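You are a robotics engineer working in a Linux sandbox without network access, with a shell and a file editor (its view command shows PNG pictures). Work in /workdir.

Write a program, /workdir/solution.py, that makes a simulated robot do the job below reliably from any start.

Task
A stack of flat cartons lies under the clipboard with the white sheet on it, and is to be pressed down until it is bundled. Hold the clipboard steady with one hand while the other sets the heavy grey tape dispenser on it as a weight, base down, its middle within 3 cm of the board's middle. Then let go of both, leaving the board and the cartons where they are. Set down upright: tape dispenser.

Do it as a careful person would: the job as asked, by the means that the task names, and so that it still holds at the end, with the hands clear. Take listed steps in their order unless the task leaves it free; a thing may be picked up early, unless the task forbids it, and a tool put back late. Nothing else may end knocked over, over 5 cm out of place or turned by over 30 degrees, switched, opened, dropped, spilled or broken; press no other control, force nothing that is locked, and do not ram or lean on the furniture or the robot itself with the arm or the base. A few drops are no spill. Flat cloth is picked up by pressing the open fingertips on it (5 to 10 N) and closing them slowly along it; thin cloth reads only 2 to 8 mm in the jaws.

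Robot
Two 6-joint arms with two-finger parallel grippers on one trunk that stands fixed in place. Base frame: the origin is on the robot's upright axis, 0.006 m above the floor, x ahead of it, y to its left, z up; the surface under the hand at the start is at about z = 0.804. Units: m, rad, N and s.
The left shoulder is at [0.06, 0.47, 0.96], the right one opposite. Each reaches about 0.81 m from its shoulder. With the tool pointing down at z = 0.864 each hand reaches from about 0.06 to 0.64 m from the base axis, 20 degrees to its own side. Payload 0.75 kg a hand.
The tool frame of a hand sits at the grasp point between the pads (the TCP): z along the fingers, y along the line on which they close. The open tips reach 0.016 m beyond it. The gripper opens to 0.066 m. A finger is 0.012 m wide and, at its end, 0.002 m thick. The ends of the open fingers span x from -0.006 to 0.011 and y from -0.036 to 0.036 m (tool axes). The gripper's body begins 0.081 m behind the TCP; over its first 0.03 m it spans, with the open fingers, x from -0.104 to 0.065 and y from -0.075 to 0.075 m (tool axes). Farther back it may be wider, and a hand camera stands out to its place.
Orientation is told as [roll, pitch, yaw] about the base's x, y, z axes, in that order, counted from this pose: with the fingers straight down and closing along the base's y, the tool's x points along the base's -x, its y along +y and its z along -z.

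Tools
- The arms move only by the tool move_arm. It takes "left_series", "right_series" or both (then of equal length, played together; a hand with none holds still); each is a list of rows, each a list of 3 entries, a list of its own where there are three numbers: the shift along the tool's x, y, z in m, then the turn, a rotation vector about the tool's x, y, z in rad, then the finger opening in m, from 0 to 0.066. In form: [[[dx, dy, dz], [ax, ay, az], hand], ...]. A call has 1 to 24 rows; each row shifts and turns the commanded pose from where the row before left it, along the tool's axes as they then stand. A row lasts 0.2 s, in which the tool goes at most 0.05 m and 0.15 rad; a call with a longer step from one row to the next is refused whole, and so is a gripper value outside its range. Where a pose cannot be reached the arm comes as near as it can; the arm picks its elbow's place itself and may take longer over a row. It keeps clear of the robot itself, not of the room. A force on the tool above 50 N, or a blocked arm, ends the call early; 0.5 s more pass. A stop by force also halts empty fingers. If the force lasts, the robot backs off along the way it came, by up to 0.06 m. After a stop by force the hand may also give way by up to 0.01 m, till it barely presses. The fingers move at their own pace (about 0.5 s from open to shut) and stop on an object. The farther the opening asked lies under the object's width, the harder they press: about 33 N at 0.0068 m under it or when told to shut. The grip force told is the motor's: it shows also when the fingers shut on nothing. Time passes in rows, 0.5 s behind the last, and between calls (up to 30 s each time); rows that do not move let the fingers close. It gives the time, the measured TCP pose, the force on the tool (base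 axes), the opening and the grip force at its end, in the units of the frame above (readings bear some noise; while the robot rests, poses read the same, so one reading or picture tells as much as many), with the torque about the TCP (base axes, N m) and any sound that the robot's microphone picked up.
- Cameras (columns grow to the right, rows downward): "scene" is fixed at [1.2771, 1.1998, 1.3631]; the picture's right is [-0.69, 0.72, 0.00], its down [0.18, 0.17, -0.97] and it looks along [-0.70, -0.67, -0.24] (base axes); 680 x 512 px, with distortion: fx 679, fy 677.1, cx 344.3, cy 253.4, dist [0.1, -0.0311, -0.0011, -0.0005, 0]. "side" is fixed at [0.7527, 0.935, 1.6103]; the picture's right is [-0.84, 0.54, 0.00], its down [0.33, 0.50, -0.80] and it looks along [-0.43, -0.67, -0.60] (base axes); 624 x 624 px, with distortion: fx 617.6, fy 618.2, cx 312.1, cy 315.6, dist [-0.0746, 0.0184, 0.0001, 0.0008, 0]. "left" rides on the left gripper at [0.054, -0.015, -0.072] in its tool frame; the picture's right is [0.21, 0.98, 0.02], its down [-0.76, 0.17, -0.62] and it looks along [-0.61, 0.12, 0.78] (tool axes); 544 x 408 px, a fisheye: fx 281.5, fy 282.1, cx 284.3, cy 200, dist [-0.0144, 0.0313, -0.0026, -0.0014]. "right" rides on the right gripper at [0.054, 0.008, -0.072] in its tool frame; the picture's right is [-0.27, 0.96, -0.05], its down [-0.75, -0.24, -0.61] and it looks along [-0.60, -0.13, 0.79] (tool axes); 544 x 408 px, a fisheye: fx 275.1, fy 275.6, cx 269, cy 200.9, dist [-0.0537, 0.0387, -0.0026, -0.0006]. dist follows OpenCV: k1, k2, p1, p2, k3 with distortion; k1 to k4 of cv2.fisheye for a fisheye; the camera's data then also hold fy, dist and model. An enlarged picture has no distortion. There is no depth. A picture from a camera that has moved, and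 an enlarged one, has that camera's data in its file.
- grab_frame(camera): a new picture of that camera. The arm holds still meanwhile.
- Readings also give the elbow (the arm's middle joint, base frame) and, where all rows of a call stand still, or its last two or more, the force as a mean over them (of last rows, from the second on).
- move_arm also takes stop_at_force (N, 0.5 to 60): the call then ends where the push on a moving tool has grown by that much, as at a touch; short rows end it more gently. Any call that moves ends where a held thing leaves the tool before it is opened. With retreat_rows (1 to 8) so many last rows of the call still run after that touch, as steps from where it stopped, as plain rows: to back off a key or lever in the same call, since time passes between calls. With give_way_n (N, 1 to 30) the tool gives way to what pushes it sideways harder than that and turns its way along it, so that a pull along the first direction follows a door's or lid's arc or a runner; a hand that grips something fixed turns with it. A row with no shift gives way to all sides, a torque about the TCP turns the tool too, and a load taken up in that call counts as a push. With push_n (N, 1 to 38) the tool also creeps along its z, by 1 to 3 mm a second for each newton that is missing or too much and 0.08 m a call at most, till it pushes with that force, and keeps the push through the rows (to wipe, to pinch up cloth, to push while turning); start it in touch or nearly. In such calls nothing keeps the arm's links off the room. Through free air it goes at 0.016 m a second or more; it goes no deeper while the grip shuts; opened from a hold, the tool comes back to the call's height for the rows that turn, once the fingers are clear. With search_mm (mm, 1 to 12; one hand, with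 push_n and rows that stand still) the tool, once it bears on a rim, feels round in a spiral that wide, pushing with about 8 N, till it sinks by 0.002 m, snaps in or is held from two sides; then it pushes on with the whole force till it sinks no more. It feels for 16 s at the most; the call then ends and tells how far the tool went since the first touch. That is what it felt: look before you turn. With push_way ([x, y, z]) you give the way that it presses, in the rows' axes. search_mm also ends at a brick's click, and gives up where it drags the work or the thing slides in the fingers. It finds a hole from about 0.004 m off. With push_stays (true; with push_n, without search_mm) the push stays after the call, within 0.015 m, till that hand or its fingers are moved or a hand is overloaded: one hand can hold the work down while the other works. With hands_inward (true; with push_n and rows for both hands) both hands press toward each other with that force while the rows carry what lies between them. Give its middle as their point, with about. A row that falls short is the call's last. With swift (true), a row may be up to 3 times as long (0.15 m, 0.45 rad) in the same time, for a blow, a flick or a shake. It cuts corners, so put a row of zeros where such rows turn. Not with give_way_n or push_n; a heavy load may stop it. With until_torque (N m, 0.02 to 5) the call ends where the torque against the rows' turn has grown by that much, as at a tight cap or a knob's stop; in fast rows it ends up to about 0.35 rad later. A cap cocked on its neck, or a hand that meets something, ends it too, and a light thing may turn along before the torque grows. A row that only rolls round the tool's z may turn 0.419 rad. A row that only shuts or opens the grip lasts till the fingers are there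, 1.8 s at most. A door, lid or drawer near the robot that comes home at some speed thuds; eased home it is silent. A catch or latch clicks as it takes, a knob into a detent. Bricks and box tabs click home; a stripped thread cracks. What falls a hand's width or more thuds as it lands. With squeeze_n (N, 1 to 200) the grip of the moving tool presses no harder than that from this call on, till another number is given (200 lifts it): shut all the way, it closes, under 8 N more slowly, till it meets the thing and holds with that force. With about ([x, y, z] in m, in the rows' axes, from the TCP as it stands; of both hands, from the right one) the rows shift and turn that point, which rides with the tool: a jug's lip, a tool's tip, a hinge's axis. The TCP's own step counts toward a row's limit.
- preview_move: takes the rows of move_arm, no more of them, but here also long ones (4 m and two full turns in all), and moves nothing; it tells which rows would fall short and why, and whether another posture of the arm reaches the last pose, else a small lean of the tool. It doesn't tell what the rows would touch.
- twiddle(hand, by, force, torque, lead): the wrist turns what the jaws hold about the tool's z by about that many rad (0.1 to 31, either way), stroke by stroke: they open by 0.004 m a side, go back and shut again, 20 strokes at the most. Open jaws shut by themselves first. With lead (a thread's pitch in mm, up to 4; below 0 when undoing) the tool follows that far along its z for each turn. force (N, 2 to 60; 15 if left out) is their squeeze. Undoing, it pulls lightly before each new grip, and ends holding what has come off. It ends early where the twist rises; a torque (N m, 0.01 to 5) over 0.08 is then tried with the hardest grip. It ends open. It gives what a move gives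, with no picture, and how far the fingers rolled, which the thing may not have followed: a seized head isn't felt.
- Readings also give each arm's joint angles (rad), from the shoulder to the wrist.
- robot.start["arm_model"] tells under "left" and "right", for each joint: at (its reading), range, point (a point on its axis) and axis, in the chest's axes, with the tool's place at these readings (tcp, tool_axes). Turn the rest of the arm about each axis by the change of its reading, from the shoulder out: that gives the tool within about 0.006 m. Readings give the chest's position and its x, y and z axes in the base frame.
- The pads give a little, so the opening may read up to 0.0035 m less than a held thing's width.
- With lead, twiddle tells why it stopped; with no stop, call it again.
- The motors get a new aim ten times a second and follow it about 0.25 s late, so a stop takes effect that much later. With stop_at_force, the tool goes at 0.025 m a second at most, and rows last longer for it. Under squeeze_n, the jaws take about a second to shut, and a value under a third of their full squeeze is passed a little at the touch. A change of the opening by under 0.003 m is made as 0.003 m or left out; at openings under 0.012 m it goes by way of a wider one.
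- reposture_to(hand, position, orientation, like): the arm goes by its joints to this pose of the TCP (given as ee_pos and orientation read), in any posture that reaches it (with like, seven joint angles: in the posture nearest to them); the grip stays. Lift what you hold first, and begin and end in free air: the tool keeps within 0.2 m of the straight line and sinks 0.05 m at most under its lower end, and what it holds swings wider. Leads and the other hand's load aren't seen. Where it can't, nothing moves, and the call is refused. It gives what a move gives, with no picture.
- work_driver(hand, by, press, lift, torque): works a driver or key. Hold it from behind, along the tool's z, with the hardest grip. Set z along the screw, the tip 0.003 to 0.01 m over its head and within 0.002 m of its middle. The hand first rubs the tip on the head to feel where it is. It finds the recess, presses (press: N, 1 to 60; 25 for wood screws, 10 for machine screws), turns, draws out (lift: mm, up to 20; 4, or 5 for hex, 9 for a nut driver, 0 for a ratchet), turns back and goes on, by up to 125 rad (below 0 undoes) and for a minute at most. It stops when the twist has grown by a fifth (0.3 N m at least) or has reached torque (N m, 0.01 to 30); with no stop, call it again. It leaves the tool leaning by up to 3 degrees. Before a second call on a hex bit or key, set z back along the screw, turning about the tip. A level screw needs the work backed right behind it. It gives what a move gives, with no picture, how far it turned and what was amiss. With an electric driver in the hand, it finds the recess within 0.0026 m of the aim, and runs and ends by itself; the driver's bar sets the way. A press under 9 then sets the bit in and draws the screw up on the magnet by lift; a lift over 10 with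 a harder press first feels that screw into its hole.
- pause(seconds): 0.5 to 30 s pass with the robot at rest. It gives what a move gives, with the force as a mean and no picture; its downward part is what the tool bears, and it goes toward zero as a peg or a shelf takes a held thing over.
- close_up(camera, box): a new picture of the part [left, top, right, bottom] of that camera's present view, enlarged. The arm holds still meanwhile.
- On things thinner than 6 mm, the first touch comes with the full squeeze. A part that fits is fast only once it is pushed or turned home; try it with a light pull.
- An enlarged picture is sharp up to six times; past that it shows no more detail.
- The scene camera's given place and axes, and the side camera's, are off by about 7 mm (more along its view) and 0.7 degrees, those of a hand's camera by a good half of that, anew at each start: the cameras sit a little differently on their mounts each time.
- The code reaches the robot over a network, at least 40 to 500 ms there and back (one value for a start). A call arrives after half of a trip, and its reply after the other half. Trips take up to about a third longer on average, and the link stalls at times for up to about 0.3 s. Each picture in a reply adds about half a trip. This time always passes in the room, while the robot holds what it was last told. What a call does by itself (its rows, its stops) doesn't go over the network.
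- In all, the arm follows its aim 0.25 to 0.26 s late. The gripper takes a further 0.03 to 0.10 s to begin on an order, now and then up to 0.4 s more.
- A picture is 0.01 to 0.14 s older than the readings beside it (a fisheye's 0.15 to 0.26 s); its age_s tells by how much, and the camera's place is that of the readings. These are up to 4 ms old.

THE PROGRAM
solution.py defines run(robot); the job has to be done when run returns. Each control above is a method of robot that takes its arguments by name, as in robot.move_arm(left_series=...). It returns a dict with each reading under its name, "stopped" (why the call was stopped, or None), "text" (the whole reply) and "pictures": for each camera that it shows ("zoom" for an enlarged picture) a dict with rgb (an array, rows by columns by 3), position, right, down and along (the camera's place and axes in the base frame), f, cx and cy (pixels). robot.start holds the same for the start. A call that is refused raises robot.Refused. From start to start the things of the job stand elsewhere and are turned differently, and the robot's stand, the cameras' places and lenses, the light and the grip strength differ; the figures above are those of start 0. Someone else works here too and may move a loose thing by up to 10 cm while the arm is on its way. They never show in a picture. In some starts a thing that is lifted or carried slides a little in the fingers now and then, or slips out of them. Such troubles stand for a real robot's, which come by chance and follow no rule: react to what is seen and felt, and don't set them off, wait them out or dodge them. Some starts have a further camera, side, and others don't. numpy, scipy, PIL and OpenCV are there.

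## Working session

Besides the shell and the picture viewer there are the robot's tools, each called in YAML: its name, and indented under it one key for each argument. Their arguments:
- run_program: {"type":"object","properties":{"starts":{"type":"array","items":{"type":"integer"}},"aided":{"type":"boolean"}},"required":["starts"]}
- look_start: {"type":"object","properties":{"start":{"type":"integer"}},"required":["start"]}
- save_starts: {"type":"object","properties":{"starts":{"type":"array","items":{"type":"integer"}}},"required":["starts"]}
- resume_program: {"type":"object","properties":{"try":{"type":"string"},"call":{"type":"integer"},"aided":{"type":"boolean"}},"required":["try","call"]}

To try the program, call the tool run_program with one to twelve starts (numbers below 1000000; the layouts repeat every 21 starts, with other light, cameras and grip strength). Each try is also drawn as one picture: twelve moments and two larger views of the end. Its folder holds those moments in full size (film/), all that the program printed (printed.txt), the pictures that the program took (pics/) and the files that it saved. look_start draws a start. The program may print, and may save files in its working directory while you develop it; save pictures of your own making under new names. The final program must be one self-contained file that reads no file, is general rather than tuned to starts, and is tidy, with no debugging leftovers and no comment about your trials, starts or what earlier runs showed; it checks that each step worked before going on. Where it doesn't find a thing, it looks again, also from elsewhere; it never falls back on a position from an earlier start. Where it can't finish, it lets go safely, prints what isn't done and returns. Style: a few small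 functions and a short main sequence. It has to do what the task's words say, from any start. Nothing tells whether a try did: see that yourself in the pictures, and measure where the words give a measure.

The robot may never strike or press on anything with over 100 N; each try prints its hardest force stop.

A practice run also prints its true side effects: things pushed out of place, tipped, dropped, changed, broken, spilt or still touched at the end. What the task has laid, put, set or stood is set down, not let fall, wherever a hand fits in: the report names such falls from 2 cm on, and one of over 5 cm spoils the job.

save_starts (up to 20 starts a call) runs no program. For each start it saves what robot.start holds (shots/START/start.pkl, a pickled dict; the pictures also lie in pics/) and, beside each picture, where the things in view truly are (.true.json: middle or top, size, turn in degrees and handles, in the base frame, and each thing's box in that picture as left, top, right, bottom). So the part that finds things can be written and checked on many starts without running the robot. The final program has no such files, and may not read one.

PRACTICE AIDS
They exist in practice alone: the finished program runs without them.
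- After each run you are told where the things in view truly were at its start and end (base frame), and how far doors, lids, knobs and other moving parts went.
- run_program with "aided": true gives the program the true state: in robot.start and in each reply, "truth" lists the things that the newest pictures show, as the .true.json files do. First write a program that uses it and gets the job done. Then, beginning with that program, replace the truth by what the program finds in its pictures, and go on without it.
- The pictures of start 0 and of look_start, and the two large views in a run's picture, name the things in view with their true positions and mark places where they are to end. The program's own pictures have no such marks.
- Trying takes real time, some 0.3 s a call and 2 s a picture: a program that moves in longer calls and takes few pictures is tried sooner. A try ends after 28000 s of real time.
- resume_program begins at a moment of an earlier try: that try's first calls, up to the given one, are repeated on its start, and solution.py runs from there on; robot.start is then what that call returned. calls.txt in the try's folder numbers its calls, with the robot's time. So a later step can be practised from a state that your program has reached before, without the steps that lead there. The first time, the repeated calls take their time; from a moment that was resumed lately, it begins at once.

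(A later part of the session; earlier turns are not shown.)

```bash
cd /workdir && ls && ls dev && cat dev/mk.sh && cat dev/act.py
```

```text
dev
pics
runs
shots
solution.py
start0
a.png
act.py
act_v1.py
base.py
e1.py
e2.py
e3.py
e4.py
find.py
full.py
kin.py
lg.sh
mk.sh
mont.py
pm.py
rect.py
rl.py
scene.png
show.sh
side.png
sm.py
summ.py
summ2.py
t1.py
t10.py
t11.py
t12.py
t2.py
t3.py
t3.txt
t4.py
t4.txt
t5.py
t6.py
t7.py
t8.py
t9.py
vision.py
vt.py
wrap.py
#!/bin/bash
cd /workdir; cat dev/vision.py dev/find.py dev/act.py > dev/full.py
if [ "$1" = final ]; then cp dev/full.py solution.py; else cat dev/full.py dev/wrap.py > solution.py; fi
python -c "import solution"


# ---------------------------------------------------------------- cameras and hands

OPEN = 0.066
WRIST = (0, 0, -0.2)  # in the tool frame
REACH, EASY_REACH, LIFTING_REACH = 0.587, 0.565, 0.54  # from a shoulder to its wrist
FOREARM, LOWEST_ELBOW = 0.3, (0.3, 0.056)  # out and up from the shoulder, at that joint's end stop
WRIST_DOWN, WRIST_UP = (0, 1.5, 0), (-0.4, -1.1, 1.7)  # the last three joint angles, roughly
LOOKOUTS = np.radians((-50, -20, 45))  # bearings from a shoulder, outward
LIGHT_TOUCH, FIRM_TOUCH = 3, 12  # newtons
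BRISK, GENTLE, CREEP = 0.03, 0.012, 0.006  # metres a row


class Trouble(Exception):
    """A step did not work."""


class FixedCamera:
    def __init__(self, robot, name):
        self.robot, self.name, self.error = robot, name, np.zeros(6)

    def view_of(self, picture):
        return View(picture, nudged(camera_of(picture), self.error), (0.007, 0.012))

    def view(self, around=None):
        """A new view, enlarged around a point if one is given and in sight."""
        if around is not None:
            whole = self.view_of(self.robot.start["pictures"][self.name])
            point = apply(inv(whole.camera), [around])
            pixel, half = whole.pixels(point), 0.24 * whole.lens[0, 0] / norm(point)
            if whole.shows(pixel)[0]:
                box = np.clip([pixel - half, pixel + half], 0, whole.tones.shape[1::-1]).astype(int)
                return self.view_of(self.robot.close_up(camera=self.name, box=box.ravel().tolist())["pictures"]["zoom"])
        return self.view_of(self.robot.grab_frame(camera=self.name)["pictures"][self.name])


class Hand:
    """One arm with its camera. `error` nudges the pose that is read onto the one that was seen."""

    def __init__(self, robot, name):
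        self.robot, self.name, self.reply, self.error = robot, name, robot.start, np.zeros(6)
        self.side = 1 if name == "left" else -1
        self.shoulder = np.array([0.06, 0.47 * self.side, 0.96])
        self.command, self.opening, self.stops = self.reading, OPEN, 0
        self.load = None  # the dispenser's pose in the tool frame
        self.support = None  # the tool's pose when the dispenser last stood on something
        picture = robot.start["pictures"][name]
        self.bracket = View(picture, inv(self.reading) @ camera_of(picture), (0.004, 0.007))
        fingers = Guess(np.eye(4), shape=fingers_shape(self.width))
        best_fit([self.bracket], [fingers], 12, 24)
        fit([self.bracket], [fingers], 4)

    @property
    def reading(self):
        axes = Rotation.from_euler("xyz", self.reply[self.name + "_orientation"]).as_matrix() @ DOWN
        return frame(self.reply[self.name + "_ee_pos"], axes)

    @property
    def pose(self):
        return nudged(self.reading, self.error)

    @property
    def width(self):
        return self.reply[self.name + "_width"]

    @property
    def push(self):
        """How hard the hand presses down, in newtons that include the joints' friction."""
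        return self.reply[self.name + "_force"][2]

    def view(self, around=None):
        picture = self.robot.grab_frame(camera=self.name)["pictures"][self.name]
        pose = nudged(camera_of(picture) @ inv(self.bracket.prior), self.error)
        return View(picture, pose, (0.006, 0.05), self.bracket.pose, fingers_shape(self.width))

    def overreach(self, pose, reach=REACH):
        """The level vector by which a pose lies beyond the arm's reach."""
        arm = apply(nudged(pose, -self.error), WRIST) - self.shoulder
        rises = np.array([arm[2], min(0, arm[2] - LOWEST_ELBOW[1])])
        spans = np.sqrt(np.maximum(0, np.square([reach, FOREARM]) - rises ** 2)) + (0, LOWEST_ELBOW[0])
        return way(yaw_of(arm)) * max(0, norm(arm[:2]) - spans.min())

    def move_by(self, change, pace, **options):
        """Nudges the commanded pose along a straight line, easing in and out.

        Friction in a stretched arm can read as a force, so one stop by force only slows the next move.
        """
        count = int(1.6 * max(norm(change[:3]), norm(change[3:]) / 3) / (CREEP / 2 if self.stops else pace)) + 1
        rows, sag = [], between(self.command, self.reading)
        for share in [*np.diff(np.sin(np.linspace(0, np.pi / 2, count + 1)) ** 2), 0]:
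            shift, twist = share * np.reshape(change, (2, 3)) @ self.command[:3, :3]
            rows.append([shift.tolist(), twist.tolist(), self.opening])
            self.command = nudged(self.command, share * change)
        for first in range(0, len(rows), 24):
            self.reply = self.robot.move_arm(**{self.name + "_series": rows[first:first + 24]}, **options)
            if self.reply["stopped"]:
                self.command, self.stops = self.reading, self.stops + 1
                if self.stops > 1 or "force" not in self.reply["stopped"]:
                    raise Trouble(self.reply["stopped"])
                return
            if self.name + " hand out of reach" in self.reply["text"]:
                self.command = nudged(self.reading, -sag)
                break
        self.stops = 0

    def go(self, target, pace=BRISK, tolerance=0.01, tries=4):
        """Moves as near to a pose as it reaches, making up for sag. Tells whether it got there."""
        target = shifted(target, -self.overreach(target))
        for _ in range(tries):
            self.move_by(between(self.pose, target), pace)
            if norm(between(self.pose, target)[:3]) < tolerance:
                return True
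        return False

    def grip(self, opening, **options):
        self.opening = opening
        self.move_by(np.zeros(6), CREEP, **options)

    def loosen(self):
        """Opens just enough to let go, so that fingertips beside the roll cannot jam against the walls."""
        self.grip(min(OPEN, self.width + 0.014))

    def swing_to(self, target, wrist):
        """Goes through free air by the joints, which lets the wrist pass from one posture to the other."""
        command = nudged(target, -self.error)
        self.reply = self.robot.reposture_to(
            hand=self.name, position=command[:3, 3].tolist(),
            orientation=Rotation.from_matrix(command[:3, :3] @ DOWN).as_euler("xyz").tolist(),
            like=[*self.reply[self.name + "_joint angles"][:4], *wrist])
        self.command = self.reading if self.reply["stopped"] else command
        if self.reply["stopped"]:
            raise Trouble(self.reply["stopped"])

    def go_to_lookout(self, bearing):
        yaw = self.side * bearing
        self.swing_to(tool_pose(self.shoulder + 0.37 * way(yaw) + 0.15 * UP, 0.6 * yaw, 0.15), WRIST_DOWN)


def adopt(cameras, views, things, shares):
    """Keeps what a fit has shown, both about the things and about the cameras that saw them."""
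    for camera, view, share in zip(cameras, views, shares.max(axis=1)):
        if share > 0.65:
            camera.error = camera.error + view.change[:6]
            view.prior = view.pose
        view.change = np.zeros(7)
    for thing in things:
        thing.prior, thing.change = thing.pose, np.zeros(7)


def look(cameras, things, hiding=(), enough=0.65):
    """Takes new pictures and tells whether they show the first thing about where it was."""
    views = [camera.view(things[0].pose[:3, 3]) for camera in cameras]
    shares = best_fit(views, things, 6, 100, hiding)
    seen = shares[:, 0].max() > enough
    if seen:
        adopt(cameras, views, things, shares)
    for thing in things:
        thing.change = np.zeros(7)
    return seen


def survey(hands, fixed):
    """Finds the board and the dispenser, moving the hands to other lookouts as needed."""
    cameras, earlier = [*hands, *fixed], []
    for bearing in (None, *LOOKOUTS):
        for hand in hands if bearing else ():
            hand.go_to_lookout(bearing)
        views = [camera.view() for camera in cameras] + earlier
        earlier = earlier + views[:len(hands)]
        board = spot_board(views)
        if board:
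            board.prior = frame(board.pose[:3, 3], board.pose[:3, :3] / board.size)
            adopt(cameras, views, [board], best_fit(views, [board], 8, 40))
            dispenser = spot_dispenser(views, board)
            if dispenser:
                return Guess(board.pose, STANDING, CLIPBOARD), Guess(dispenser.pose, STANDING, DISPENSER)
    raise Trouble("the clipboard or the dispenser was not found")


# ---------------------------------------------------------------- holding the board

def pinch_pose(hand, board):
    """Level fingers on the board's nearest corner, with the wrist ahead of the robot's stand."""
    corners = apply(board.pose, corners_of(BOARD_HALF - 0.018)) - 0.003 * UP
    corner = corners[np.argmin(norm(corners - hand.shoulder, axis=1))]
    yaw = np.arccos(np.clip((corner[0] - 0.27) / 0.2, 0, 0.7))
    return tool_pose(corner, -hand.side * yaw, np.radians(87), -hand.side * np.pi / 2)


def backed_off(pinch, height=0.0):
    """Short of a level pinch, with the wrist raised a little to keep it off its end stop."""
    return nudged(pinch, np.r_[height * UP - 0.06 * pinch[:3, 2], 0.14 * np.cross(UP, pinch[:3, 2])])


def pinch_board(hand, fixed, board):
    """Closes in on the corner, steering by the hand's camera. Tells whether the fingers hold it."""
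    hand.swing_to(backed_off(pinch_pose(hand, board), 0.18), WRIST_UP)
    for cameras, next_height in (([hand, *fixed], 0.065), ([hand], 0.0)):
        if not look(cameras, [board], enough=0.45):
            return False
        board.spread = np.zeros(7)
        if not hand.go(backed_off(pinch_pose(hand, board), next_height), GENTLE):
            return False
    hand.go(pinch_pose(hand, board), GENTLE, 0.002, 6)
    hand.grip(0, squeeze_n=15)
    return 0.0015 < hand.width < 0.012


def hold_board(hands, fixed):
    """Takes hold of the board with the hand farther from the dispenser."""
    for _ in range(3):
        board, dispenser = survey(hands, fixed)
        carrier, holder = hands if dispenser.pose[1, 3] > board.pose[1, 3] else hands[::-1]
        if holder.overreach(pinch_pose(holder, board)).any():
            raise Trouble(f"the {holder.name} hand cannot reach the clipboard to hold it steady")
        if pinch_board(holder, fixed, board):
            return carrier, holder, dispenser, board
        let_go(holder)
    raise Trouble("the clipboard could not be gripped")


# ---------------------------------------------------------------- moving the dispenser

# Tilt in degrees and mm behind the middle. Held farther back, it pivots and can only be shifted.
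CARRYING_GRIPS = [(30, 3), (35, 5), (40, 7), (45, 9), (50, 11), (55, 13), (58, 15)]
SHIFTING_GRIPS = [(58, 30), (58, 40), (58, 50), (58, 60)]


def placing_yaw(hand, board):
    return yaw_of(board.pose[:3, 3] - hand.shoulder)


def gripping_yaw(hand, dispenser, board):
    """The heading along the dispenser that needs the least turning on the way to the board."""
    along = dispenser.pose[:3, 0]
    return yaw_of(along * np.sign(along @ way(placing_yaw(hand, board))))


def off_middle(dispenser, board):
    return norm(dispenser.pose[:3, 3] - board.pose[:3, 3])


def body_grip(hand, dispenser, board):
    """Across the dispenser's body, as steep and as near its middle as still reaches the board's middle."""
    def across(base, yaw, tilt, back):
        height = np.interp(tilt, (45, 58), (0.025, 0.031))
        return tool_pose(base - back / 1000 * way(yaw) + height * UP, yaw, np.radians(tilt))

    grips = CARRYING_GRIPS + (SHIFTING_GRIPS if off_middle(dispenser, board) < 0.07 else [])
    middle = board.pose[:3, 3], placing_yaw(hand, board)
    grip = min(grips, key=lambda grip: norm(hand.overreach(across(*middle, *grip), EASY_REACH)))
    return across(dispenser.pose[:3, 3], gripping_yaw(hand, dispenser, board), *grip)


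def roll_grip(hand, dispenser, board):
    """Across the narrow roll, where the hand has room to point away from its shoulder and so reach farther."""
    top, along = apply(dispenser.pose, (0.02, 0, 0.055)), way(gripping_yaw(hand, dispenser, board))
    yaws = [yaw_of(along + share * way(yaw_of(top - hand.shoulder))) for share in np.arange(0.2, 1.1, 0.1)]
    grips = [tool_pose(top, yaw, np.pi / 4) @ frame((-0.007, 0, -0.014)) for yaw in yaws]
    return min(grips, key=lambda grip: norm(hand.overreach(shifted(grip, 0.075 * UP))))


def locate_dispenser(hand, fixed, dispenser, board):
    """Looks at the dispenser from close above, and searches anew if it is not there."""
    for bearing in (None, None, *LOOKOUTS, None):
        yaw = gripping_yaw(hand, dispenser, board)
        above = tool_pose(dispenser.pose[:3, 3] - 0.06 * way(yaw) + 0.16 * UP, yaw, 0.2)
        hand.go(shifted(above, -hand.overreach(above, EASY_REACH)), tolerance=0.02)
        if look([hand], [dispenser, board]):
            return
        if bearing:
            hand.go_to_lookout(bearing)
        dispenser.prior = (spot_dispenser([camera.view() for camera in (hand, *fixed)], board) or dispenser).pose
    raise Trouble("the dispenser was not found standing upright")


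def grasp(hand, dispenser, board, grip, width):
    """Comes down on the dispenser in steps, steering by the hand's camera, and closes on that width."""
    for height, enough in ((0.075, 0.6), (0.045, 0.5)):
        hand.go(shifted(grip(hand, dispenser, board), height * UP), GENTLE, 0.012)
        if not look([hand], [dispenser], [board], enough):
            raise Trouble("the dispenser is not where it was")
    for height in (0.04, 0.035, 0.03, 0.024, 0.012, 0, 0, 0):
        arrived = hand.go(shifted(grip(hand, dispenser, board), height * UP), CREEP, 0.007, 1)
        if (height == 0) if arrived else hand.push > FIRM_TOUCH:
            break
    if not arrived:
        raise Trouble("the fingers did not get round the dispenser")
    hand.grip(0)
    hand.load, hand.support = inv(hand.pose) @ dispenser.pose, hand.pose
    if abs(hand.width - width * dispenser.size) > 0.007:
        raise Trouble("the fingers did not close on the dispenser")


def drawing_in(hand, pose):
    """A small shift and turn that bring the wrist at this pose nearer to its shoulder."""
    outward = way(yaw_of(pose[:3, 3] - hand.shoulder))
    return np.r_[-0.004 * outward, 0.03 * np.cross(pose[:3, 2], outward) * UP]


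def draw_nearer(hand, dispenser, board):
    """Slides a dispenser that stands too far off for a grip on its body toward the robot."""
    grasp(hand, dispenser, board, roll_grip, 0.02)
    hand.move_by(10 * drawing_in(hand, hand.pose), CREEP)
    hand.loosen()


def way_out(board, pose):
    """The shortest level shift that takes a dispenser at this pose clear of the board's outline."""
    corners = apply(inv(board.pose) @ pose, corners_of(DISPENSER_HALF))[:, :2]
    sides = np.copysign(1, corners.mean(axis=0))
    overlaps = np.maximum(0, BOARD_HALF + 0.02 - np.min(corners * sides, axis=0))
    return (board.pose[:3, :2] * sides * overlaps)[:, np.argmin(overlaps)]


def upright(pose, height):
    return frame((*pose[:2, 3], height), norm(pose[:3, 0]) * turn(yaw_of(pose[:3, 0]) * UP))


def landed(pose, board):
    """Where a dispenser that is let go at this pose comes to stand."""
    on_board = pose[2, 3] > board.pose[2, 3] - 0.03 and way_out(board, pose).any()
    return upright(pose, board.pose[2, 3] - (0 if on_board else STACK * board.size))


def carry(hand, goal, pace, tries):
    """Takes the dispenser toward a pose and checks that it is still in the fingers."""
    hand.go(goal @ inv(hand.load), pace, 0.005, tries)
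    if hand.width < 0.04:
        raise Trouble("the dispenser slipped")


def slide_clear(hand, board, height):
    """Slides the dispenser out from under the board's overhang, and to where the arm is bent enough to lift it."""
    start = place = hand.pose @ hand.load
    for _ in range(25):
        place = shifted(place, way_out(board, place))
        lifted = upright(place, height) @ inv(hand.load)
        if hand.overreach(lifted, LIFTING_REACH).any():
            place = nudged(place, drawing_in(hand, lifted))
    if not np.allclose(place, start):
        carry(hand, shifted(place, 0.003 * UP), CREEP, 2)
    hand.support = hand.pose


def look_at_load(hand, fixed, board):
    """Sees how the dispenser sits in the fingers by now. Gives the height of its lowest corner over the board."""
    aloft = Guess(hand.pose @ hand.load, [0.006, 0.006, 0.01, 0.1, 0.1, 0.03, 0], DISPENSER)
    look(fixed, [aloft, board], [Guess(hand.pose, shape=fingers_shape(hand.width))], 0.55)
    hand.load = inv(hand.pose) @ aloft.pose
    return apply(aloft.pose, corners_of(DISPENSER_HALF))[:, 2].min() - board.pose[2, 3]


def move_to_middle(hand, fixed, dispenser, board):
    grasp(hand, dispenser, board, body_grip, 2 * DISPENSER_HALF[1])
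    swing = placing_yaw(hand, board) - gripping_yaw(hand, dispenser, board)
    goal = frame(board.pose[:3, 3], turn(swing * UP) @ dispenser.pose[:3, :3])
    far = off_middle(dispenser, board) > 0.07
    height = goal[2, 3] + (0.035 if far else 0.012)
    if dispenser.pose[2, 3] < goal[2, 3] - STACK / 2:
        slide_clear(hand, board, height)
    carry(hand, upright(hand.pose @ hand.load, height), CREEP, 5)
    if far and look_at_load(hand, fixed, board) < 0.013:
        raise Trouble("the dispenser hangs too low")
    carry(hand, upright(goal, height), GENTLE, 1)
    if far:
        look_at_load(hand, fixed, board)
    hand.support = goal @ inv(hand.load)
    set_down(hand)


def set_down(hand):
    """Steers what hangs in the fingers over its support and down, till that is felt. Then loosens the grip."""
    for _ in range(40):
        if hand.opening > 0 or hand.width < 0.012:
            return
        change, height = between(hand.pose, shifted(hand.support, -hand.overreach(hand.support))), hand.pose[2, 3]
        above = norm(change[:2]) < 0.04
        near = above and change[2] > -0.01
        change *= not near
        change[2] = -0.007 * above
        hand.move_by(change, CREEP)
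        stalled = height - hand.pose[2, 3] < 0.003
        if hand.push > (LIGHT_TOUCH if stalled and near else FIRM_TOUCH if stalled else 1.5 * FIRM_TOUCH):
            hand.loosen()
    raise Trouble("the dispenser found no support")


def let_go(hand):
    """Sets down any load, opens the fingers and moves clear, first backward if one finger is under the board."""
    set_down(hand)
    if hand.opening == 0 and abs(hand.pose[2, 1]) > 0.7:
        hand.grip(OPEN)
        hand.go(backed_off(hand.pose), GENTLE, 0.005)
    elif hand.opening == 0:
        hand.loosen()
    hand.go(shifted(hand.pose, 0.1 * UP), GENTLE)
    hand.grip(OPEN)
    hand.load = None


def weigh_down(hand, fixed, dispenser, board):
    """Moves the dispenser, again if need be, till it is seen standing on the board's middle."""
    locate_dispenser(hand, fixed, dispenser, board)
    for tolerance in np.linspace(0.016, 0.025, 10):
        try:
            if hand.overreach(body_grip(hand, dispenser, board)).any():
                draw_nearer(hand, dispenser, board)
            else:
                move_to_middle(hand, fixed, dispenser, board)
        except Trouble as trouble:
            print("Starting over:", trouble)
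            set_down(hand)
        if hand.load is not None:
            dispenser.prior = landed(hand.pose @ hand.load, board)
        let_go(hand)
        locate_dispenser(hand, fixed, dispenser, board)
        if off_middle(dispenser, board) < tolerance:
            return
    raise Trouble("the dispenser is not on the board's middle")


def run(robot):
    hands = [Hand(robot, name) for name in ("left", "right")]
    fixed = [FixedCamera(robot, name) for name in ("scene", "side") if name in robot.start["pictures"]]
    try:
        carrier, holder, dispenser, board = hold_board(hands, fixed)
        weigh_down(carrier, fixed, dispenser, board)
        let_go(holder)
        if not look([carrier], [dispenser, board], enough=0.55) or off_middle(dispenser, board) > 0.03:
            raise Trouble("the dispenser did not stay on the board's middle")
        let_go(carrier)
        print(f"Done: the dispenser stands {1000 * off_middle(dispenser, board):.0f} mm from the board's middle.")
    except (Trouble, robot.Refused) as trouble:
        print("The clipboard is not weighed down as asked:", trouble)
        for hand in hands:
            with contextlib.suppress(Trouble, robot.Refused):
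                let_go(hand)
```

```bash
cd /workdir && cat dev/vision.py
```

```text
"""Hold the clipboard by a corner and set the tape dispenser on its middle.

Things are found by fitting the outlines of simple solid models to the pictures. The same
fit tells where a hand truly is, since the joint readings are millimetres and degrees off.
"""
import contextlib
import itertools

import cv2
import numpy as np
from numpy.linalg import inv, norm
from scipy.spatial import ConvexHull
from scipy.spatial.transform import Rotation

UP = np.array([0.0, 0.0, 1.0])
DOWN = np.diag([-1.0, 1.0, -1.0])  # tool axes with the fingers straight down


# ---------------------------------------------------------------- geometry

def frame(position=(0, 0, 0), axes=np.eye(3)):
    matrix = np.eye(4)
    matrix[:3, :3], matrix[:3, 3] = axes, position
    return matrix


def apply(matrix, points):
    return np.asarray(points) @ matrix[:3, :3].T + matrix[:3, 3]


def turn(vector):
    return Rotation.from_rotvec(vector).as_matrix()


def nudged(matrix, change):
    """A frame shifted, turned about its own origin and, given a seventh number, resized."""
    axes = turn(change[3:6]) @ matrix[:3, :3] * np.exp(np.sum(change[6:]))
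    return frame(matrix[:3, 3] + change[:3], axes)


def shifted(matrix, shift):
    return frame(matrix[:3, 3] + shift, matrix[:3, :3])


def between(start, end):
    """The shift and turn that nudge one frame onto another."""
    return np.r_[end[:3, 3] - start[:3, 3], Rotation.from_matrix(end[:3, :3] @ inv(start[:3, :3])).as_rotvec()]


def way(yaw):
    return np.array([np.cos(yaw), np.sin(yaw), 0.0])


def yaw_of(vector):
    return np.arctan2(vector[1], vector[0])


def tool_pose(position, yaw, tilt, roll=0.0):
    """The fingers raised from straight down by a tilt toward a heading, and rolled about their line."""
    return frame(position, turn(yaw * UP) @ turn((0, -tilt, 0)) @ DOWN @ turn(roll * UP))


def corners_of(half):
    return [(x * half[0], y * half[1], 0) for x in (1, -1) for y in (1, -1)]


# ---------------------------------------------------------------- shapes, in mm at nominal size

PAPER, TAPE, GREY, FINGER, OTHER, PAD, CLIP = range(1, 8)
BRIGHT, YELLOW = 0, 1
SHEET = np.array([0.297, 0.210])
BOARD_HALF = np.array([0.160, 0.114])
DISPENSER_HALF = np.array([0.075, 0.029])
STACK, TAPE_HEIGHT = 0.096, 0.060  # of the sheet above the desk, and of the tape above the base
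STANDING = [0.02, 0.02, 0, 0, 0, 0.2, 0]  # the spread of a thing that rests on a known level
BALL = np.array([v / norm(v) for v in itertools.product((-1.0, 0.0, 1.0), repeat=3) if any(v)])


def solid(colour, corners, rounding=0.0):
    points = np.array(corners, float)[:, None] + (rounding * BALL if rounding else 0.0)
    return colour, ConvexHull(points.reshape(-1, 3) / 1000)


def slab(colour, profile, sides, rounding=0.0):
    return solid(colour, [(x, y, z) for x, z in profile for y in sides], rounding)


def dispenser_shape():
    """Origin in the middle of the base, x from the cutter to the roll."""
    roll = [(29 + 32 * np.cos(a), 40.2 + 32 * np.sin(a)) for a in np.radians(range(0, 360, 15))]
    walls = ([(-71.2, 3), (-71.2, 52.6), (-61.5, 52.6), (-52, 35), (-52, 3)],
             [(-71.2, 3), (-45, 27.6), (-5, 33.2), (72, 3)],
             [(-5, 3), (-5, 33.2), (27.5, 46.2), (38.4, 48.5), (64.2, 34.2), (72, 24), (72, 3)])
    return ([slab(TAPE, roll, (-9.7, 9.7)),
             slab(TAPE, [(24, 71.9), (24, 71.7), (-66, 56.5), (-66, 56.3)], (-9.7, 9.7)),
             slab(GREY, itertools.product((-71.6, -62), (3, 53.5)), (-20, 20), 2),
             slab(GREY, itertools.product((-70, 72), (1, 18)), (-22, 22)),
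             slab(GREY, [(64, 1), (64, 34), (70, 34), (73, 1)], (-22, 22))]
            + [slab(GREY, wall, (22 * side, 26 * side), 3) for wall in walls for side in (1, -1)])


def clipboard_shape():
    """Origin in the middle of the board at the level of the sheet, x toward the clip."""
    return [slab(PAPER, itertools.product((-153.6, 142.6), (-2.5, 0)), (-104.6, 104.6)),
            slab(OTHER, itertools.product((-160, 160), (-6, -3)), (-114, 114)),
            slab(CLIP, [(112, 0), (135, 13), (152, 13), (156, -3)], (-54, 54))]


def fingers_shape(opening):
    """In the tool frame: the tapered tips, their inner faces, and the rest with room to spare."""
    face = [(-1.3, 0, 16), (8.7, 0, 16), (-19.4, 5, -35), (18.8, 5, -35)]
    tip = face + [(x, 1.7 if z > 0 else 24, z) for x, _, z in face]
    pad = face + [(x, y - 0.05, z) for x, y, z in face]
    rest = [*itertools.product((-20, 20), (4, 25), [-33]), *itertools.product((-24, 29), (6, 34), (-45, -85))]
    return [solid(colour, [(x, side * (opening * 500 + y), z) for x, y, z in corners])
            for colour, corners in ((FINGER, tip), (PAD, pad), (OTHER, rest)) for side in (1, -1)]


CLIPBOARD, DISPENSER = clipboard_shape(), dispenser_shape()


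# ---------------------------------------------------------------- fitting shapes to pictures

class Guess:
    """A frame that is known to within a spread (3 shifts, 3 turns, size), and its fitted change."""

    def __init__(self, prior, spread=np.zeros(7), shape=()):
        self.prior, self.spread, self.shape = prior, np.array(spread, float), shape
        self.change = np.zeros(7)

    @property
    def pose(self):
        return nudged(self.prior, self.change)

    @property
    def size(self):
        return norm(self.pose[:3, 0])


class View(Guess):
    """A picture, taken by a camera that sits at `mount` in the guessed frame."""

    def __init__(self, picture, prior, spread, mount=np.eye(4), shape=()):
        super().__init__(prior, np.r_[np.repeat(spread, 3), 0], shape)
        self.picture, self.mount = picture, mount
        self.lens = np.array([[picture["f"], 0, picture["cx"]],
                              [0, picture.get("fy", picture["f"]), picture["cy"]], [0, 0, 1]])
        self.bend = np.array(picture.get("dist", np.zeros(5)), float)
        self.fisheye = picture.get("model") == "fisheye"
        red, green, blue = cv2.split(cv2.GaussianBlur(picture["rgb"].astype(np.float32), (0, 0), 0.9))
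        self.tones = cv2.merge([(red + green + blue) / 3, (red + 3 * green) / 4 - blue, green - red])

    @property
    def camera(self):
        return self.pose @ self.mount

    def pixels(self, points):
        """Where points in the camera's frame fall in the picture."""
        radius = np.hypot(points[:, 0], points[:, 1]) + 1e-12
        angle = np.arctan2(radius, points[:, 2])
        out = angle if self.fisheye else np.tan(np.minimum(angle, 1.2))
        terms = self.bend[3::-1] if self.fisheye else self.bend[1::-1]
        out = out * np.polyval([*terms, 1], np.minimum(out, 1.2) ** 2)
        return points[:, :2] * (out / radius)[:, None] @ self.lens[:2, :2] + self.lens[:2, 2]

    def rays(self, pixels):
        undistort = cv2.fisheye.undistortPoints if self.fisheye else cv2.undistortPoints
        flat = undistort(np.array(pixels, float).reshape(-1, 1, 2), self.lens, self.bend)[:, 0]
        return np.c_[flat, np.ones(len(flat))] @ self.camera[:3, :3].T

    def shows(self, pixels):
        inside = np.all((pixels > 4) & (pixels < np.array(self.tones.shape[1::-1]) - 5), axis=1)
        return inside & (norm(pixels - self.lens[:2, 2], axis=1) < 0.98 * self.lens[0, 0])

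    def sample(self, pixels):
        """Brightness, yellowness and greenness on a grid of pixels."""
        return cv2.remap(self.tones, pixels.astype(np.float32), None, cv2.INTER_LINEAR,
                         borderMode=cv2.BORDER_REPLICATE)

    def tone_at(self, grid, tone):
        """One tone on a grid of points in the room, and zero where they are out of the picture."""
        pixels = self.pixels(apply(inv(self.camera), grid.reshape(-1, 3)))
        return self.sample(pixels.reshape(*grid.shape[:2], 2))[..., tone] * self.shows(pixels).reshape(grid.shape[:2])


def camera_of(picture):
    return frame(picture["position"], Rotation.from_matrix(
        np.transpose([picture["right"], picture["down"], picture["along"]])).as_matrix())


def colours_seen(view, things, rays):
    """The colour of the first solid that each ray from the camera meets."""
    nearest, seen = np.full(len(rays), np.inf), np.zeros(len(rays), int)
    for thing in things:
        into = inv(thing.pose) @ view.camera
        for colour, hull in thing.shape:
            slope = rays @ (hull.equations[:, :3] @ into[:3, :3]).T + 1e-15
            depth = -(hull.equations @ into[:, 3]) / slope
            enter = np.where(slope < 0, depth, 0).max(axis=1)
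            hit = enter < np.minimum(nearest, np.where(slope > 0, depth, np.inf).min(axis=1))
            nearest[hit], seen[hit] = enter[hit], colour
    return seen


def rim(hull, eye, spacing):
    """Points on a solid's outline as seen from the eye, and their outward directions."""
    facing = hull.equations @ [*eye, 1] > 0
    face, corner = np.nonzero(facing[:, None] & ~facing[hull.neighbors])
    a, b = (hull.points[hull.simplices[face, (corner + k) % 3]] - eye for k in (1, 2))
    out = np.cross(a, b)
    arcs = np.r_[0, np.cumsum(np.arctan2(norm(out, axis=1), np.sum(a * b, axis=1)))]
    part, edge = np.modf(np.interp(np.arange(spacing / 2, arcs[-1], spacing), arcs, range(len(arcs))))
    a, b, out = (v[edge.astype(int)] for v in (a, b, out))
    share = part * norm(a, axis=1) / (part * norm(a, axis=1) + (1 - part) * norm(b, axis=1))
    rays = a + (b - a) * share[:, None]
    out *= (np.sign(out @ (eye - hull.points.mean(axis=0))) * norm(rays, axis=1) / norm(out, axis=1))[:, None]
    return eye + rays, out


class Outline:
    """The visible edges of one thing in one view, and where the picture has them."""

    def __init__(self, view, thing, things, wanted):
        self.view, self.thing = view, thing
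        to_camera, pixel = inv(view.camera) @ thing.pose, 1 / view.lens[0, 0]
        rims = [(colour, *rim(hull, inv(to_camera)[:3, 3], 4 * pixel)) for colour, hull in thing.shape
                if colour in wanted]
        colours = np.concatenate([np.full(len(points), colour) for colour, points, _ in rims])
        points, out = (np.vstack([entry[k] for entry in rims]) for k in (1, 2))
        inner, outer = (apply(to_camera, points + k * pixel * out) for k in (-1.0, 2.5))
        keep = (view.shows(view.pixels(outer)) & (colours_seen(view, [view, *things], inner) == colours)
                & (colours_seen(view, [view, *things], outer) != colours))
        across = view.pixels(outer[keep]) - view.pixels(inner[keep])
        self.points, self.colours, self.across = points[keep], colours[keep], across / norm(across, axis=1)[:, None]

    def pixels(self):
        return self.view.pixels(apply(inv(self.view.camera) @ self.thing.pose, self.points))

    def contrast(self, pixels, gap):
        """How much the picture looks like each point's kind of edge at a row of pixels."""
        inner, outer = (self.view.sample(pixels + k * self.across[:, None]) for k in (-gap, gap))
        level = np.mean(inner[..., 0] + outer[..., 0], axis=1, keepdims=True) / 2 + 10
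        bright, yellow, green = np.moveaxis(inner - outer, 2, 0) / level
        change = np.sqrt(bright ** 2 + (3 * green) ** 2)
        colours = self.colours[:, None]
        return np.select([colours == PAPER, colours == TAPE, colours == GREY],
                         [bright / 0.3, yellow / 0.1, (change + 0.3 * bright + green) / 0.2], change / 0.2)

    def match_whole(self, reach):
        """Finds the one shift in the picture that suits the whole outline best."""
        steps = np.arange(-reach, reach + 1, 4.0)
        shifts = np.array(list(itertools.product(steps, steps)))
        score = np.tanh(self.contrast(self.pixels()[:, None] + shifts, 5) / 3).mean(axis=0)
        self.targets = self.pixels() + shifts[np.argmax(score * (1 - 0.15 * norm(shifts, axis=1) / reach))]
        self.weights = np.ones(len(self.points))

    def match_points(self, reach):
        """Finds for each point the best edge across the outline."""
        steps = np.linspace(-reach, reach, 49)
        pixels = self.pixels()[:, None] + steps[:, None] * self.across[:, None]
        contrast = self.contrast(pixels, 1.2)
        peaks = np.pad((contrast[:, 1:-1] >= contrast[:, 2:]) & (contrast[:, 1:-1] > contrast[:, :-2]), ((0, 0), (1, 1)))
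        strength = np.tanh(np.maximum(contrast, 0)) * peaks
        best = range(len(pixels)), np.argmax(strength * np.exp(-(steps / reach) ** 2), axis=1)
        self.targets, self.weights = pixels[best], strength[best]

    def misses(self):
        return np.sum((self.pixels() - self.targets) * self.across, axis=1)


def adjust(outlines, guesses, tolerance):
    """One robust Gauss-Newton step on all that is free in the guesses."""
    free = [(guess, k) for guess in guesses for k in np.flatnonzero(guess.spread)]
    misses = [outline.misses() for outline in outlines]
    slopes = []
    for guess, k in free:
        guess.change[k] += 1e-5
        slopes.append(np.concatenate([o.misses() - miss if guess in (o.view, o.thing) else 0 * miss
                                      for o, miss in zip(outlines, misses)]) * guess.spread[k] / 1e-5)
        guess.change[k] -= 1e-5
    slopes, misses = np.array(slopes), np.concatenate(misses)
    weights = np.concatenate([o.weights for o in outlines]) ** 2 / (tolerance ** 2 + misses ** 2) / 4
    strain = np.array([guess.change[k] / guess.spread[k] for guess, k in free])
    steps = np.linalg.solve(slopes * weights @ slopes.T + np.eye(len(free)), slopes * weights @ misses + strain)
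    for (guess, k), step in zip(free, steps):
        guess.change[k] -= step * guess.spread[k]


def fit(views, things, search=60, hiding=()):
    """Fits things and views to each other. Gives the share of each outline that lies on an edge."""
    outlines = []
    for stage, reach in enumerate((search, 24, 16, 12, 8, 6, 4, 3, 3)):
        wanted = (PAPER, TAPE, FINGER, PAD) + ((GREY,) if reach < 16 else ())
        outlines = [Outline(view, thing, [*things, *hiding], wanted) for view in views for thing in things]
        outlines = [outline for outline in outlines if len(outline.points) >= 12]
        if not outlines:
            break
        for outline in outlines:
            (outline.match_points if stage else outline.match_whole)(reach)
        for _ in range(3):
            adjust(outlines, [*views, *things], min(reach, 24) / 4)
    shares = np.zeros((len(views), len(things)))
    for o in outlines:
        shares[views.index(o.view), things.index(o.thing)] = np.mean((abs(o.misses()) < 1.5) & (o.weights > 0.4))
    return shares


def best_fit(views, things, tries, search=60, hiding=()):
    """The best of several fits, begun at scattered places within the spreads."""
    guesses, dice, results = [*views, *things], np.random.default_rng(0), []
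    for attempt in range(tries):
        for guess in guesses:
            guess.change = dice.normal(size=7) * guess.spread * (attempt > 0)
        shares = fit(views, things, search, hiding)
        strain = sum(np.sum((guess.change / (guess.spread + 1e-12)) ** 2) for guess in guesses)
        results.append((shares.sum() - 0.004 * strain, shares, [guess.change for guess in guesses]))
    _, shares, changes = max(results, key=lambda result: result[0])
    for guess, change in zip(guesses, changes):
        guess.change = change
    return shares
```

```bash
cd /workdir && cat dev/find.py && cat dev/wrap.py
```

```text
# ---------------------------------------------------------------- finding things

def patches(views, tone, size, heights, cell):
    """Yields frames in which a level rectangle of that size stands out by a tone, the best first."""
    grid = np.mgrid[-0.3:1.0:cell, -1.3:1.3:cell, 0:1].T[0]
    span = np.arange(-round(0.8 * size[0] / cell), round(0.8 * size[0] / cell) + 1) * cell
    best, where = np.zeros(grid.shape[:2]), np.zeros((*grid.shape[:2], 2))
    for height in heights:
        plan = np.float32(sum(view.tone_at(grid + height * UP, tone) for view in views))
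        for yaw in np.radians(range(0, 180, 10)):
            x, y = (np.add.outer(span * np.sin(a), span * np.cos(a)) for a in (yaw, yaw + np.pi / 2))
            beyond = np.array([x - size[0] / 2, -x - size[0] / 2, y - size[1] / 2, -y - size[1] / 2])
            parts = [beyond.max(axis=0) <= 0, *((beyond > 0) & (beyond.max(axis=0) < 3 * cell))]
            inside, *sides = (cv2.filter2D(plan, -1, np.float32(part / part.sum())) for part in parts)
            score = inside - np.max(sides, axis=0)
            where[score > best] = height, yaw
            best = np.maximum(best, score)
    while best.any():
        peak = np.unravel_index(np.argmax(best), best.shape)
        yield frame(grid[peak] + where[peak][0] * UP, turn(where[peak][1] * UP))
        best[norm(grid - grid[peak], axis=2) < size[0] / 2] = 0


def standing_out(view, things, half, colours, tone):
    """By what share of its brightness one part of the first thing exceeds another in a tone."""
    grid = apply(things[0].pose, np.mgrid[-0.85:0.86:0.05, -0.8:0.81:0.1, 0:1].T[0] * [*half, 0])
    grid = np.vstack([grid, grid + TAPE_HEIGHT * UP]) if TAPE in colours else grid
    bright, tones = (view.tone_at(grid, kind).ravel() for kind in (BRIGHT, tone))
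    seen = colours_seen(view, [view, *things], apply(inv(view.camera), grid.reshape(-1, 3))) * (bright > 0)
    first, second = (seen == colour for colour in colours)
    if not first.any() or not second.any():
        return 0.0
    return (np.median(tones[first]) - np.median(tones[second])) / (np.median(bright[first]) + 10)


def spot_board(views):
    """The white sheet that has a clip on one end, if three views agree on it."""
    found = []
    for place in itertools.islice(patches(views, BRIGHT, SHEET, np.arange(0.7, 1.0, 0.02), 0.01), 3):
        for yaw in np.radians((0, 90, 180, 270)):
            board = Guess(place @ frame(axes=turn(yaw * UP)), [0.03, 0.03, 0.03, 0, 0, 0.1, 0.05], CLIPBOARD)
            shares = best_fit(views, [board], 2, 40)[:, 0]
            clips = np.array([standing_out(view, [board], BOARD_HALF, (PAPER, CLIP), BRIGHT) for view in views])
            if np.sum(shares > 0.85) >= 3 and np.sum(shares * clips > 0.2) >= 2:
                found.append((shares ** 2 @ (1 + clips), board))
    return max(found, key=lambda entry: entry[0])[1] if found else None


def spot_dispenser(views, board):
    """The likeliest place of the dispenser, on the desk or on the board, going by its yellow tape."""
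    found, heights = [], apply(board.pose, [(0, 0, TAPE_HEIGHT - STACK), (0, 0, TAPE_HEIGHT)])[:, 2]
    for place in itertools.islice(patches(views, YELLOW, (0.12, 0.02), heights, 0.005), 4):
        for yaw in (0, np.pi):
            prior = place @ frame(axes=board.size * turn(yaw * UP)) @ frame(-TAPE_HEIGHT * UP)
            dispenser = Guess(prior, STANDING, DISPENSER)
            shares = best_fit(views, [dispenser], 3, 16, [board])[:, 0]
            shares *= [standing_out(view, [dispenser, board], DISPENSER_HALF, (TAPE, GREY), YELLOW) > 0.14
                       for view in views]
            if shares.max() > 0.75:
                found.append((shares @ shares, dispenser))
    return max(found, key=lambda entry: entry[0])[1] if found else None


# ======================= development wrapper
import pickle, traceback, sys
_run, _LOG, _T, _OUT = run, [], {}, []
def _say(*a): _OUT.append(' '.join(str(x) for x in a))
def _r(v, k=1000, n=1): return '[' + ' '.join(f'{x:.{n}f}' for x in np.ravel(v) * k) + ']'
def _e(v): return _r(v[:3]) + _r(v[3:6], 57.3)
def _truth():
    o = ''
    for n in ('tape dispenser', 'clipboard'):
        t = _T.get(n)
        if t:
            s = f" {n[0].upper()}{_r(t['centre'], 1000, 0)} y{t['yaw']} t{t['tilt']}"
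            if _T.get(n + 's') != s: o += s
            _T[n + 's'] = s
    return o
def _where():
    names = [f.name for f in traceback.extract_stack() if not f.name.startswith(('_', '<')) and f.name not in ('call', 'move_by', 'go', 'look')]
    return '/'.join(names[len(names) - names[::-1].index('run'):])[-34:]
class _Proxy:
    def __init__(self, robot): self.r, self.start, self.Refused = robot, robot.start, robot.Refused; self.take(robot.start)
    def take(self, r):
        for t in r.get('truth') or []: _T[t['name']] = t
    def __getattr__(self, name):
        def call(**kw):
            r = getattr(self.r, name)(**kw); self.take(r); _T['n'] = _T.get('n', 0) + 1
            return r
        return call
_move_by, _go, _best_fit = Hand.move_by, Hand.go, best_fit
def _mb(self, change, pace, **kw):
    try: return _move_by(self, change, pace, **kw)
    finally:
        r = self.reply; tg = getattr(self, '_tg', None); txt = r['text']
        snd = [l for l in txt.split('\n') if 'sound' in l.lower() or 'short' in l.lower()]
        _say(_T['n'], f"{r['time']:.0f}s", self.name[0], _where(), 'by', _r(change[:3], 1000, 0), 'at', _r(self.pose[:3, 3]), 'miss' + _e(between(tg, self.pose)) if tg is not None else '', 'lag', _r(between(self.command, self.reading)[:3], 1000, 0),
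             'F', _r(r[self.name + '_force'], 1, 0), 'w', self.width, r[self.name + '_gripper_force'], r['stopped'] or '', snd or '', _truth())
        _LOG.append(('move', _T['n'], self.name, self.command, self.reading, self.error, {k: v for k, v in r.items() if k != 'pictures'}))
def _g(self, target, *a, **kw):
    self._tg = target
    try: return _go(self, target, *a, **kw)
    finally: self._tg = None
def _bf(views, things, tries, search=60, hiding=()):
    sh = _best_fit(views, things, tries, search, hiding)
    if 'spot' not in _where() and things[0].shape in (CLIPBOARD, DISPENSER):
        _say('   FIT', _T.get('n'), _where(), _r(sh.T, 1, 2), 'views', *[_e(v.change) for v in views], 'things', *[_r(t.pose[:3, 3]) + f'y{np.degrees(yaw_of(t.pose[:3,0])):.1f} t{np.degrees(np.arccos(min(1, t.pose[2,2]/t.size))):.1f} s{t.size:.3f}' for t in things], _truth())
        pk = lambda t: (t.prior, t.spread, t.change, 'C' if t.shape is CLIPBOARD else 'D' if t.shape is DISPENSER else [(c, h.points) for c, h in t.shape])
        _LOG.append(('fit', _T.get('n'), _where(), [(v.picture, v.mount, pk(v)) for v in views], [pk(t) for t in things], [pk(t) for t in hiding], sh, {k: v for k, v in _T.items() if isinstance(v, dict)}, search))
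    return sh
_swing = Hand.swing_to
def _sw(self, target, wrist):
    try: _swing(self, target, wrist)
    finally:
        r = self.reply
        _say(_T['n'], f"{r['time']:.0f}s", self.name[0], _where(), 'SWING at', _r(self.pose[:3, 3]), 'miss' + _e(between(target, self.pose)), r[self.name + '_joint angles'], r['stopped'] or '', _truth())
        _LOG.append(('move', _T['n'], self.name, self.command, self.reading, self.error, {k: v for k, v in r.items() if k != 'pictures'}))
Hand.move_by, Hand.go, best_fit, Hand.swing_to = _mb, _g, _bf, _sw
def run(robot):
    try:
        p = _Proxy(robot); _say(_truth(), 's', _T['clipboard']['size'][1] / .32 if 'clipboard' in _T else '')
        _run(p)
    finally:
        open('log.txt', 'w').write('\n'.join(_OUT) + '\n'); pickle.dump(_LOG, open('log.pkl', 'wb'))
```

```bash
cd /workdir && cat dev/t12.py && cat dev/t11.py && cat dev/sm.py && cat dev/lg.sh && ls runs | tail -20
```

```text
from rl import *
from multiprocessing import Pool
def bf(views, things, scales, search, hiding):
    guesses, dice = [*views, *things], np.random.default_rng(0)
    best=(-9,None,[np.zeros(7) for g in guesses])
    for scale in scales:
        for guess,c in zip(guesses,best[2]):
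            guess.change = c*(scale<1)+dice.normal(size=7) * guess.spread * scale
        shares = fit(views, things, search if scale in(0,1) else 24, hiding)
        strain = sum(np.sum((guess.change / (guess.spread + 1e-12)) ** 2) for guess in guesses)
        r=(shares.sum() - 0.004 * strain, shares, [guess.change for guess in guesses])
        if r[0]>best[0]: best=r
    for g,c in zip(guesses,best[2]): g.change=c
    return best[1][0,0], (inv(things[0].pose)@views[0].pose)[:3,3]*1000
def one(run):
    o=[]
    for f in fits(run):
        if 'grasp' in f['where'] and f['shares'][0,0]<.8:
            s=f"{run} {f['n']} {f['shares'][0,0]:.2f} {(inv(f['things'][0].pose)@f['views'][0].pose)[:3,3]*1000}"
            for sc in ([0,1,1,1,1,1,.2,.2,.2,.2,.2,.2],[0,1,1,1,1,1,.4,.4,.4,.4,.4,.4],[0]+[1]*11):
                t=time.time();q,p=bf(f['views'],f['things'],sc,f['search'],f['hiding']);s+=f' | {q:.2f} {p}'
            o.append(s+' %.1fs'%(time.time()-t))
    return o
if __name__=='__main__':
    np.set_printoptions(precision=1)
    with Pool(2) as p:
        for o in p.imap(one,[d[14:] for d in sorted(glob.glob('/workdir/runs/01[0-35]*'))]):
            for l in o: print(l)
from rl import *
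rows=[]
for d in sorted(glob.glob('/workdir/runs/01*')):
    try: M=[e for e in pickle.load(open(d+'/log.pkl','rb')) if e[0]=='move' and e[2]=='left']
    except Exception: continue
    txt={int(l.split()[0]):l for l in open(d+'/log.txt') if l[0].isdigit()}
    for a,b in zip(M,M[1:]):
        l=txt[b[1]]
        if 'carry by' in l and float(l.split('by [')[1].split(']')[0].split()[2])>100 and abs(float(l.split('by [')[1].split(']')[0].split()[1]))<50:
            r=lambda z:norm((apply(a[4],(0,0,z))-(.06,.47,0))[:2])
            rows.append((r(-.1),f"{d[14:]} mid {r(-.1):.3f} e {.306*np.sin(a[6]['left_joint angles'][1]+.196):.3f} w {r(-.2):.3f} t {r(0):.3f} Fz {b[6]['left_force'][2]} {(b[6]['stopped'] or '')[30:50]}"))
for r in sorted(rows)[-24:]: print(r[1])
"""one line a run from the logs"""
import sys,re,glob,pickle,numpy as np
for pat in sys.argv[1:]:
  for d in sorted(glob.glob(f'/workdir/runs/{pat}*'),key=lambda d:int(d.split('start')[-1])):
    L=pickle.load(open(d+'/log.pkl','rb'));M=[e for e in L if e[0]=='move'];F=[e for e in L if e[0]=='fit']
    o=d.split('/')[-1]+f" L{int(d.split('start')[-1])%21} cams{len(F[0][3]) if F else 0} "
    if M:
        o+='Fmax %.0f/%.0f '%tuple(max([np.linalg.norm(e[6][s+'_force']) for e in M]) for s in('left','right'))
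        C=[t for e in M for t in e[6].get('truth',[]) if t['name']=='clipboard'];D=[t for e in M for t in e[6].get('truth',[]) if t['name']=='tape dispenser']
        if C and D: o+='Ctilt %d Cmove %.0f Dtilt %d off %.0f '%(max(t['tilt'] for t in C),1000*np.linalg.norm(np.subtract(C[0]['centre'],C[-1]['centre'])),max(t['tilt'] for t in D),1000*np.linalg.norm(np.subtract(D[-1]['centre'],C[-1]['centre'])[:2]))
    o+=' '.join(f[2].split('/')[-1][:2]+''.join(f'{min(9,int(x*10))}' for x in f[6][:,0]) for f in F)
    print(o,'OOR%d'%sum('out of reach' in e[6]['text'] for e in M),[e[6]['stopped'][:60] for e in M if e[6]['stopped']] or '')
#!/bin/bash
# lg.sh run [from-pattern] [width]
awk -v p="${2:-.}" '$0~p{f=1} f' /workdir/runs/$1/log.txt | sed -e 's/_dispenser//g; s/ w 0.06[56][0-9]* 0\.[0-9] */ /; s/  */ /g; s/-0\([] ]\)/0\1/g; s/weigh_down\///; s/move_to_middle/mtm/; s/hand out of reach, approached as far as the arm can//; s/the commanded pose is now the measured one//; s/(the readings are from after the stop)//' | cut -c1-${3:-260}
011_start4
011_start5
011_start6
012_start10
012_start14
012_start15
012_start17
012_start18
012_start8
012_start9
013_start10
013_start13
013_start27
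013_start36
014_start36
015_start10
015_start23
015_start29
015_start37
015_start41
```

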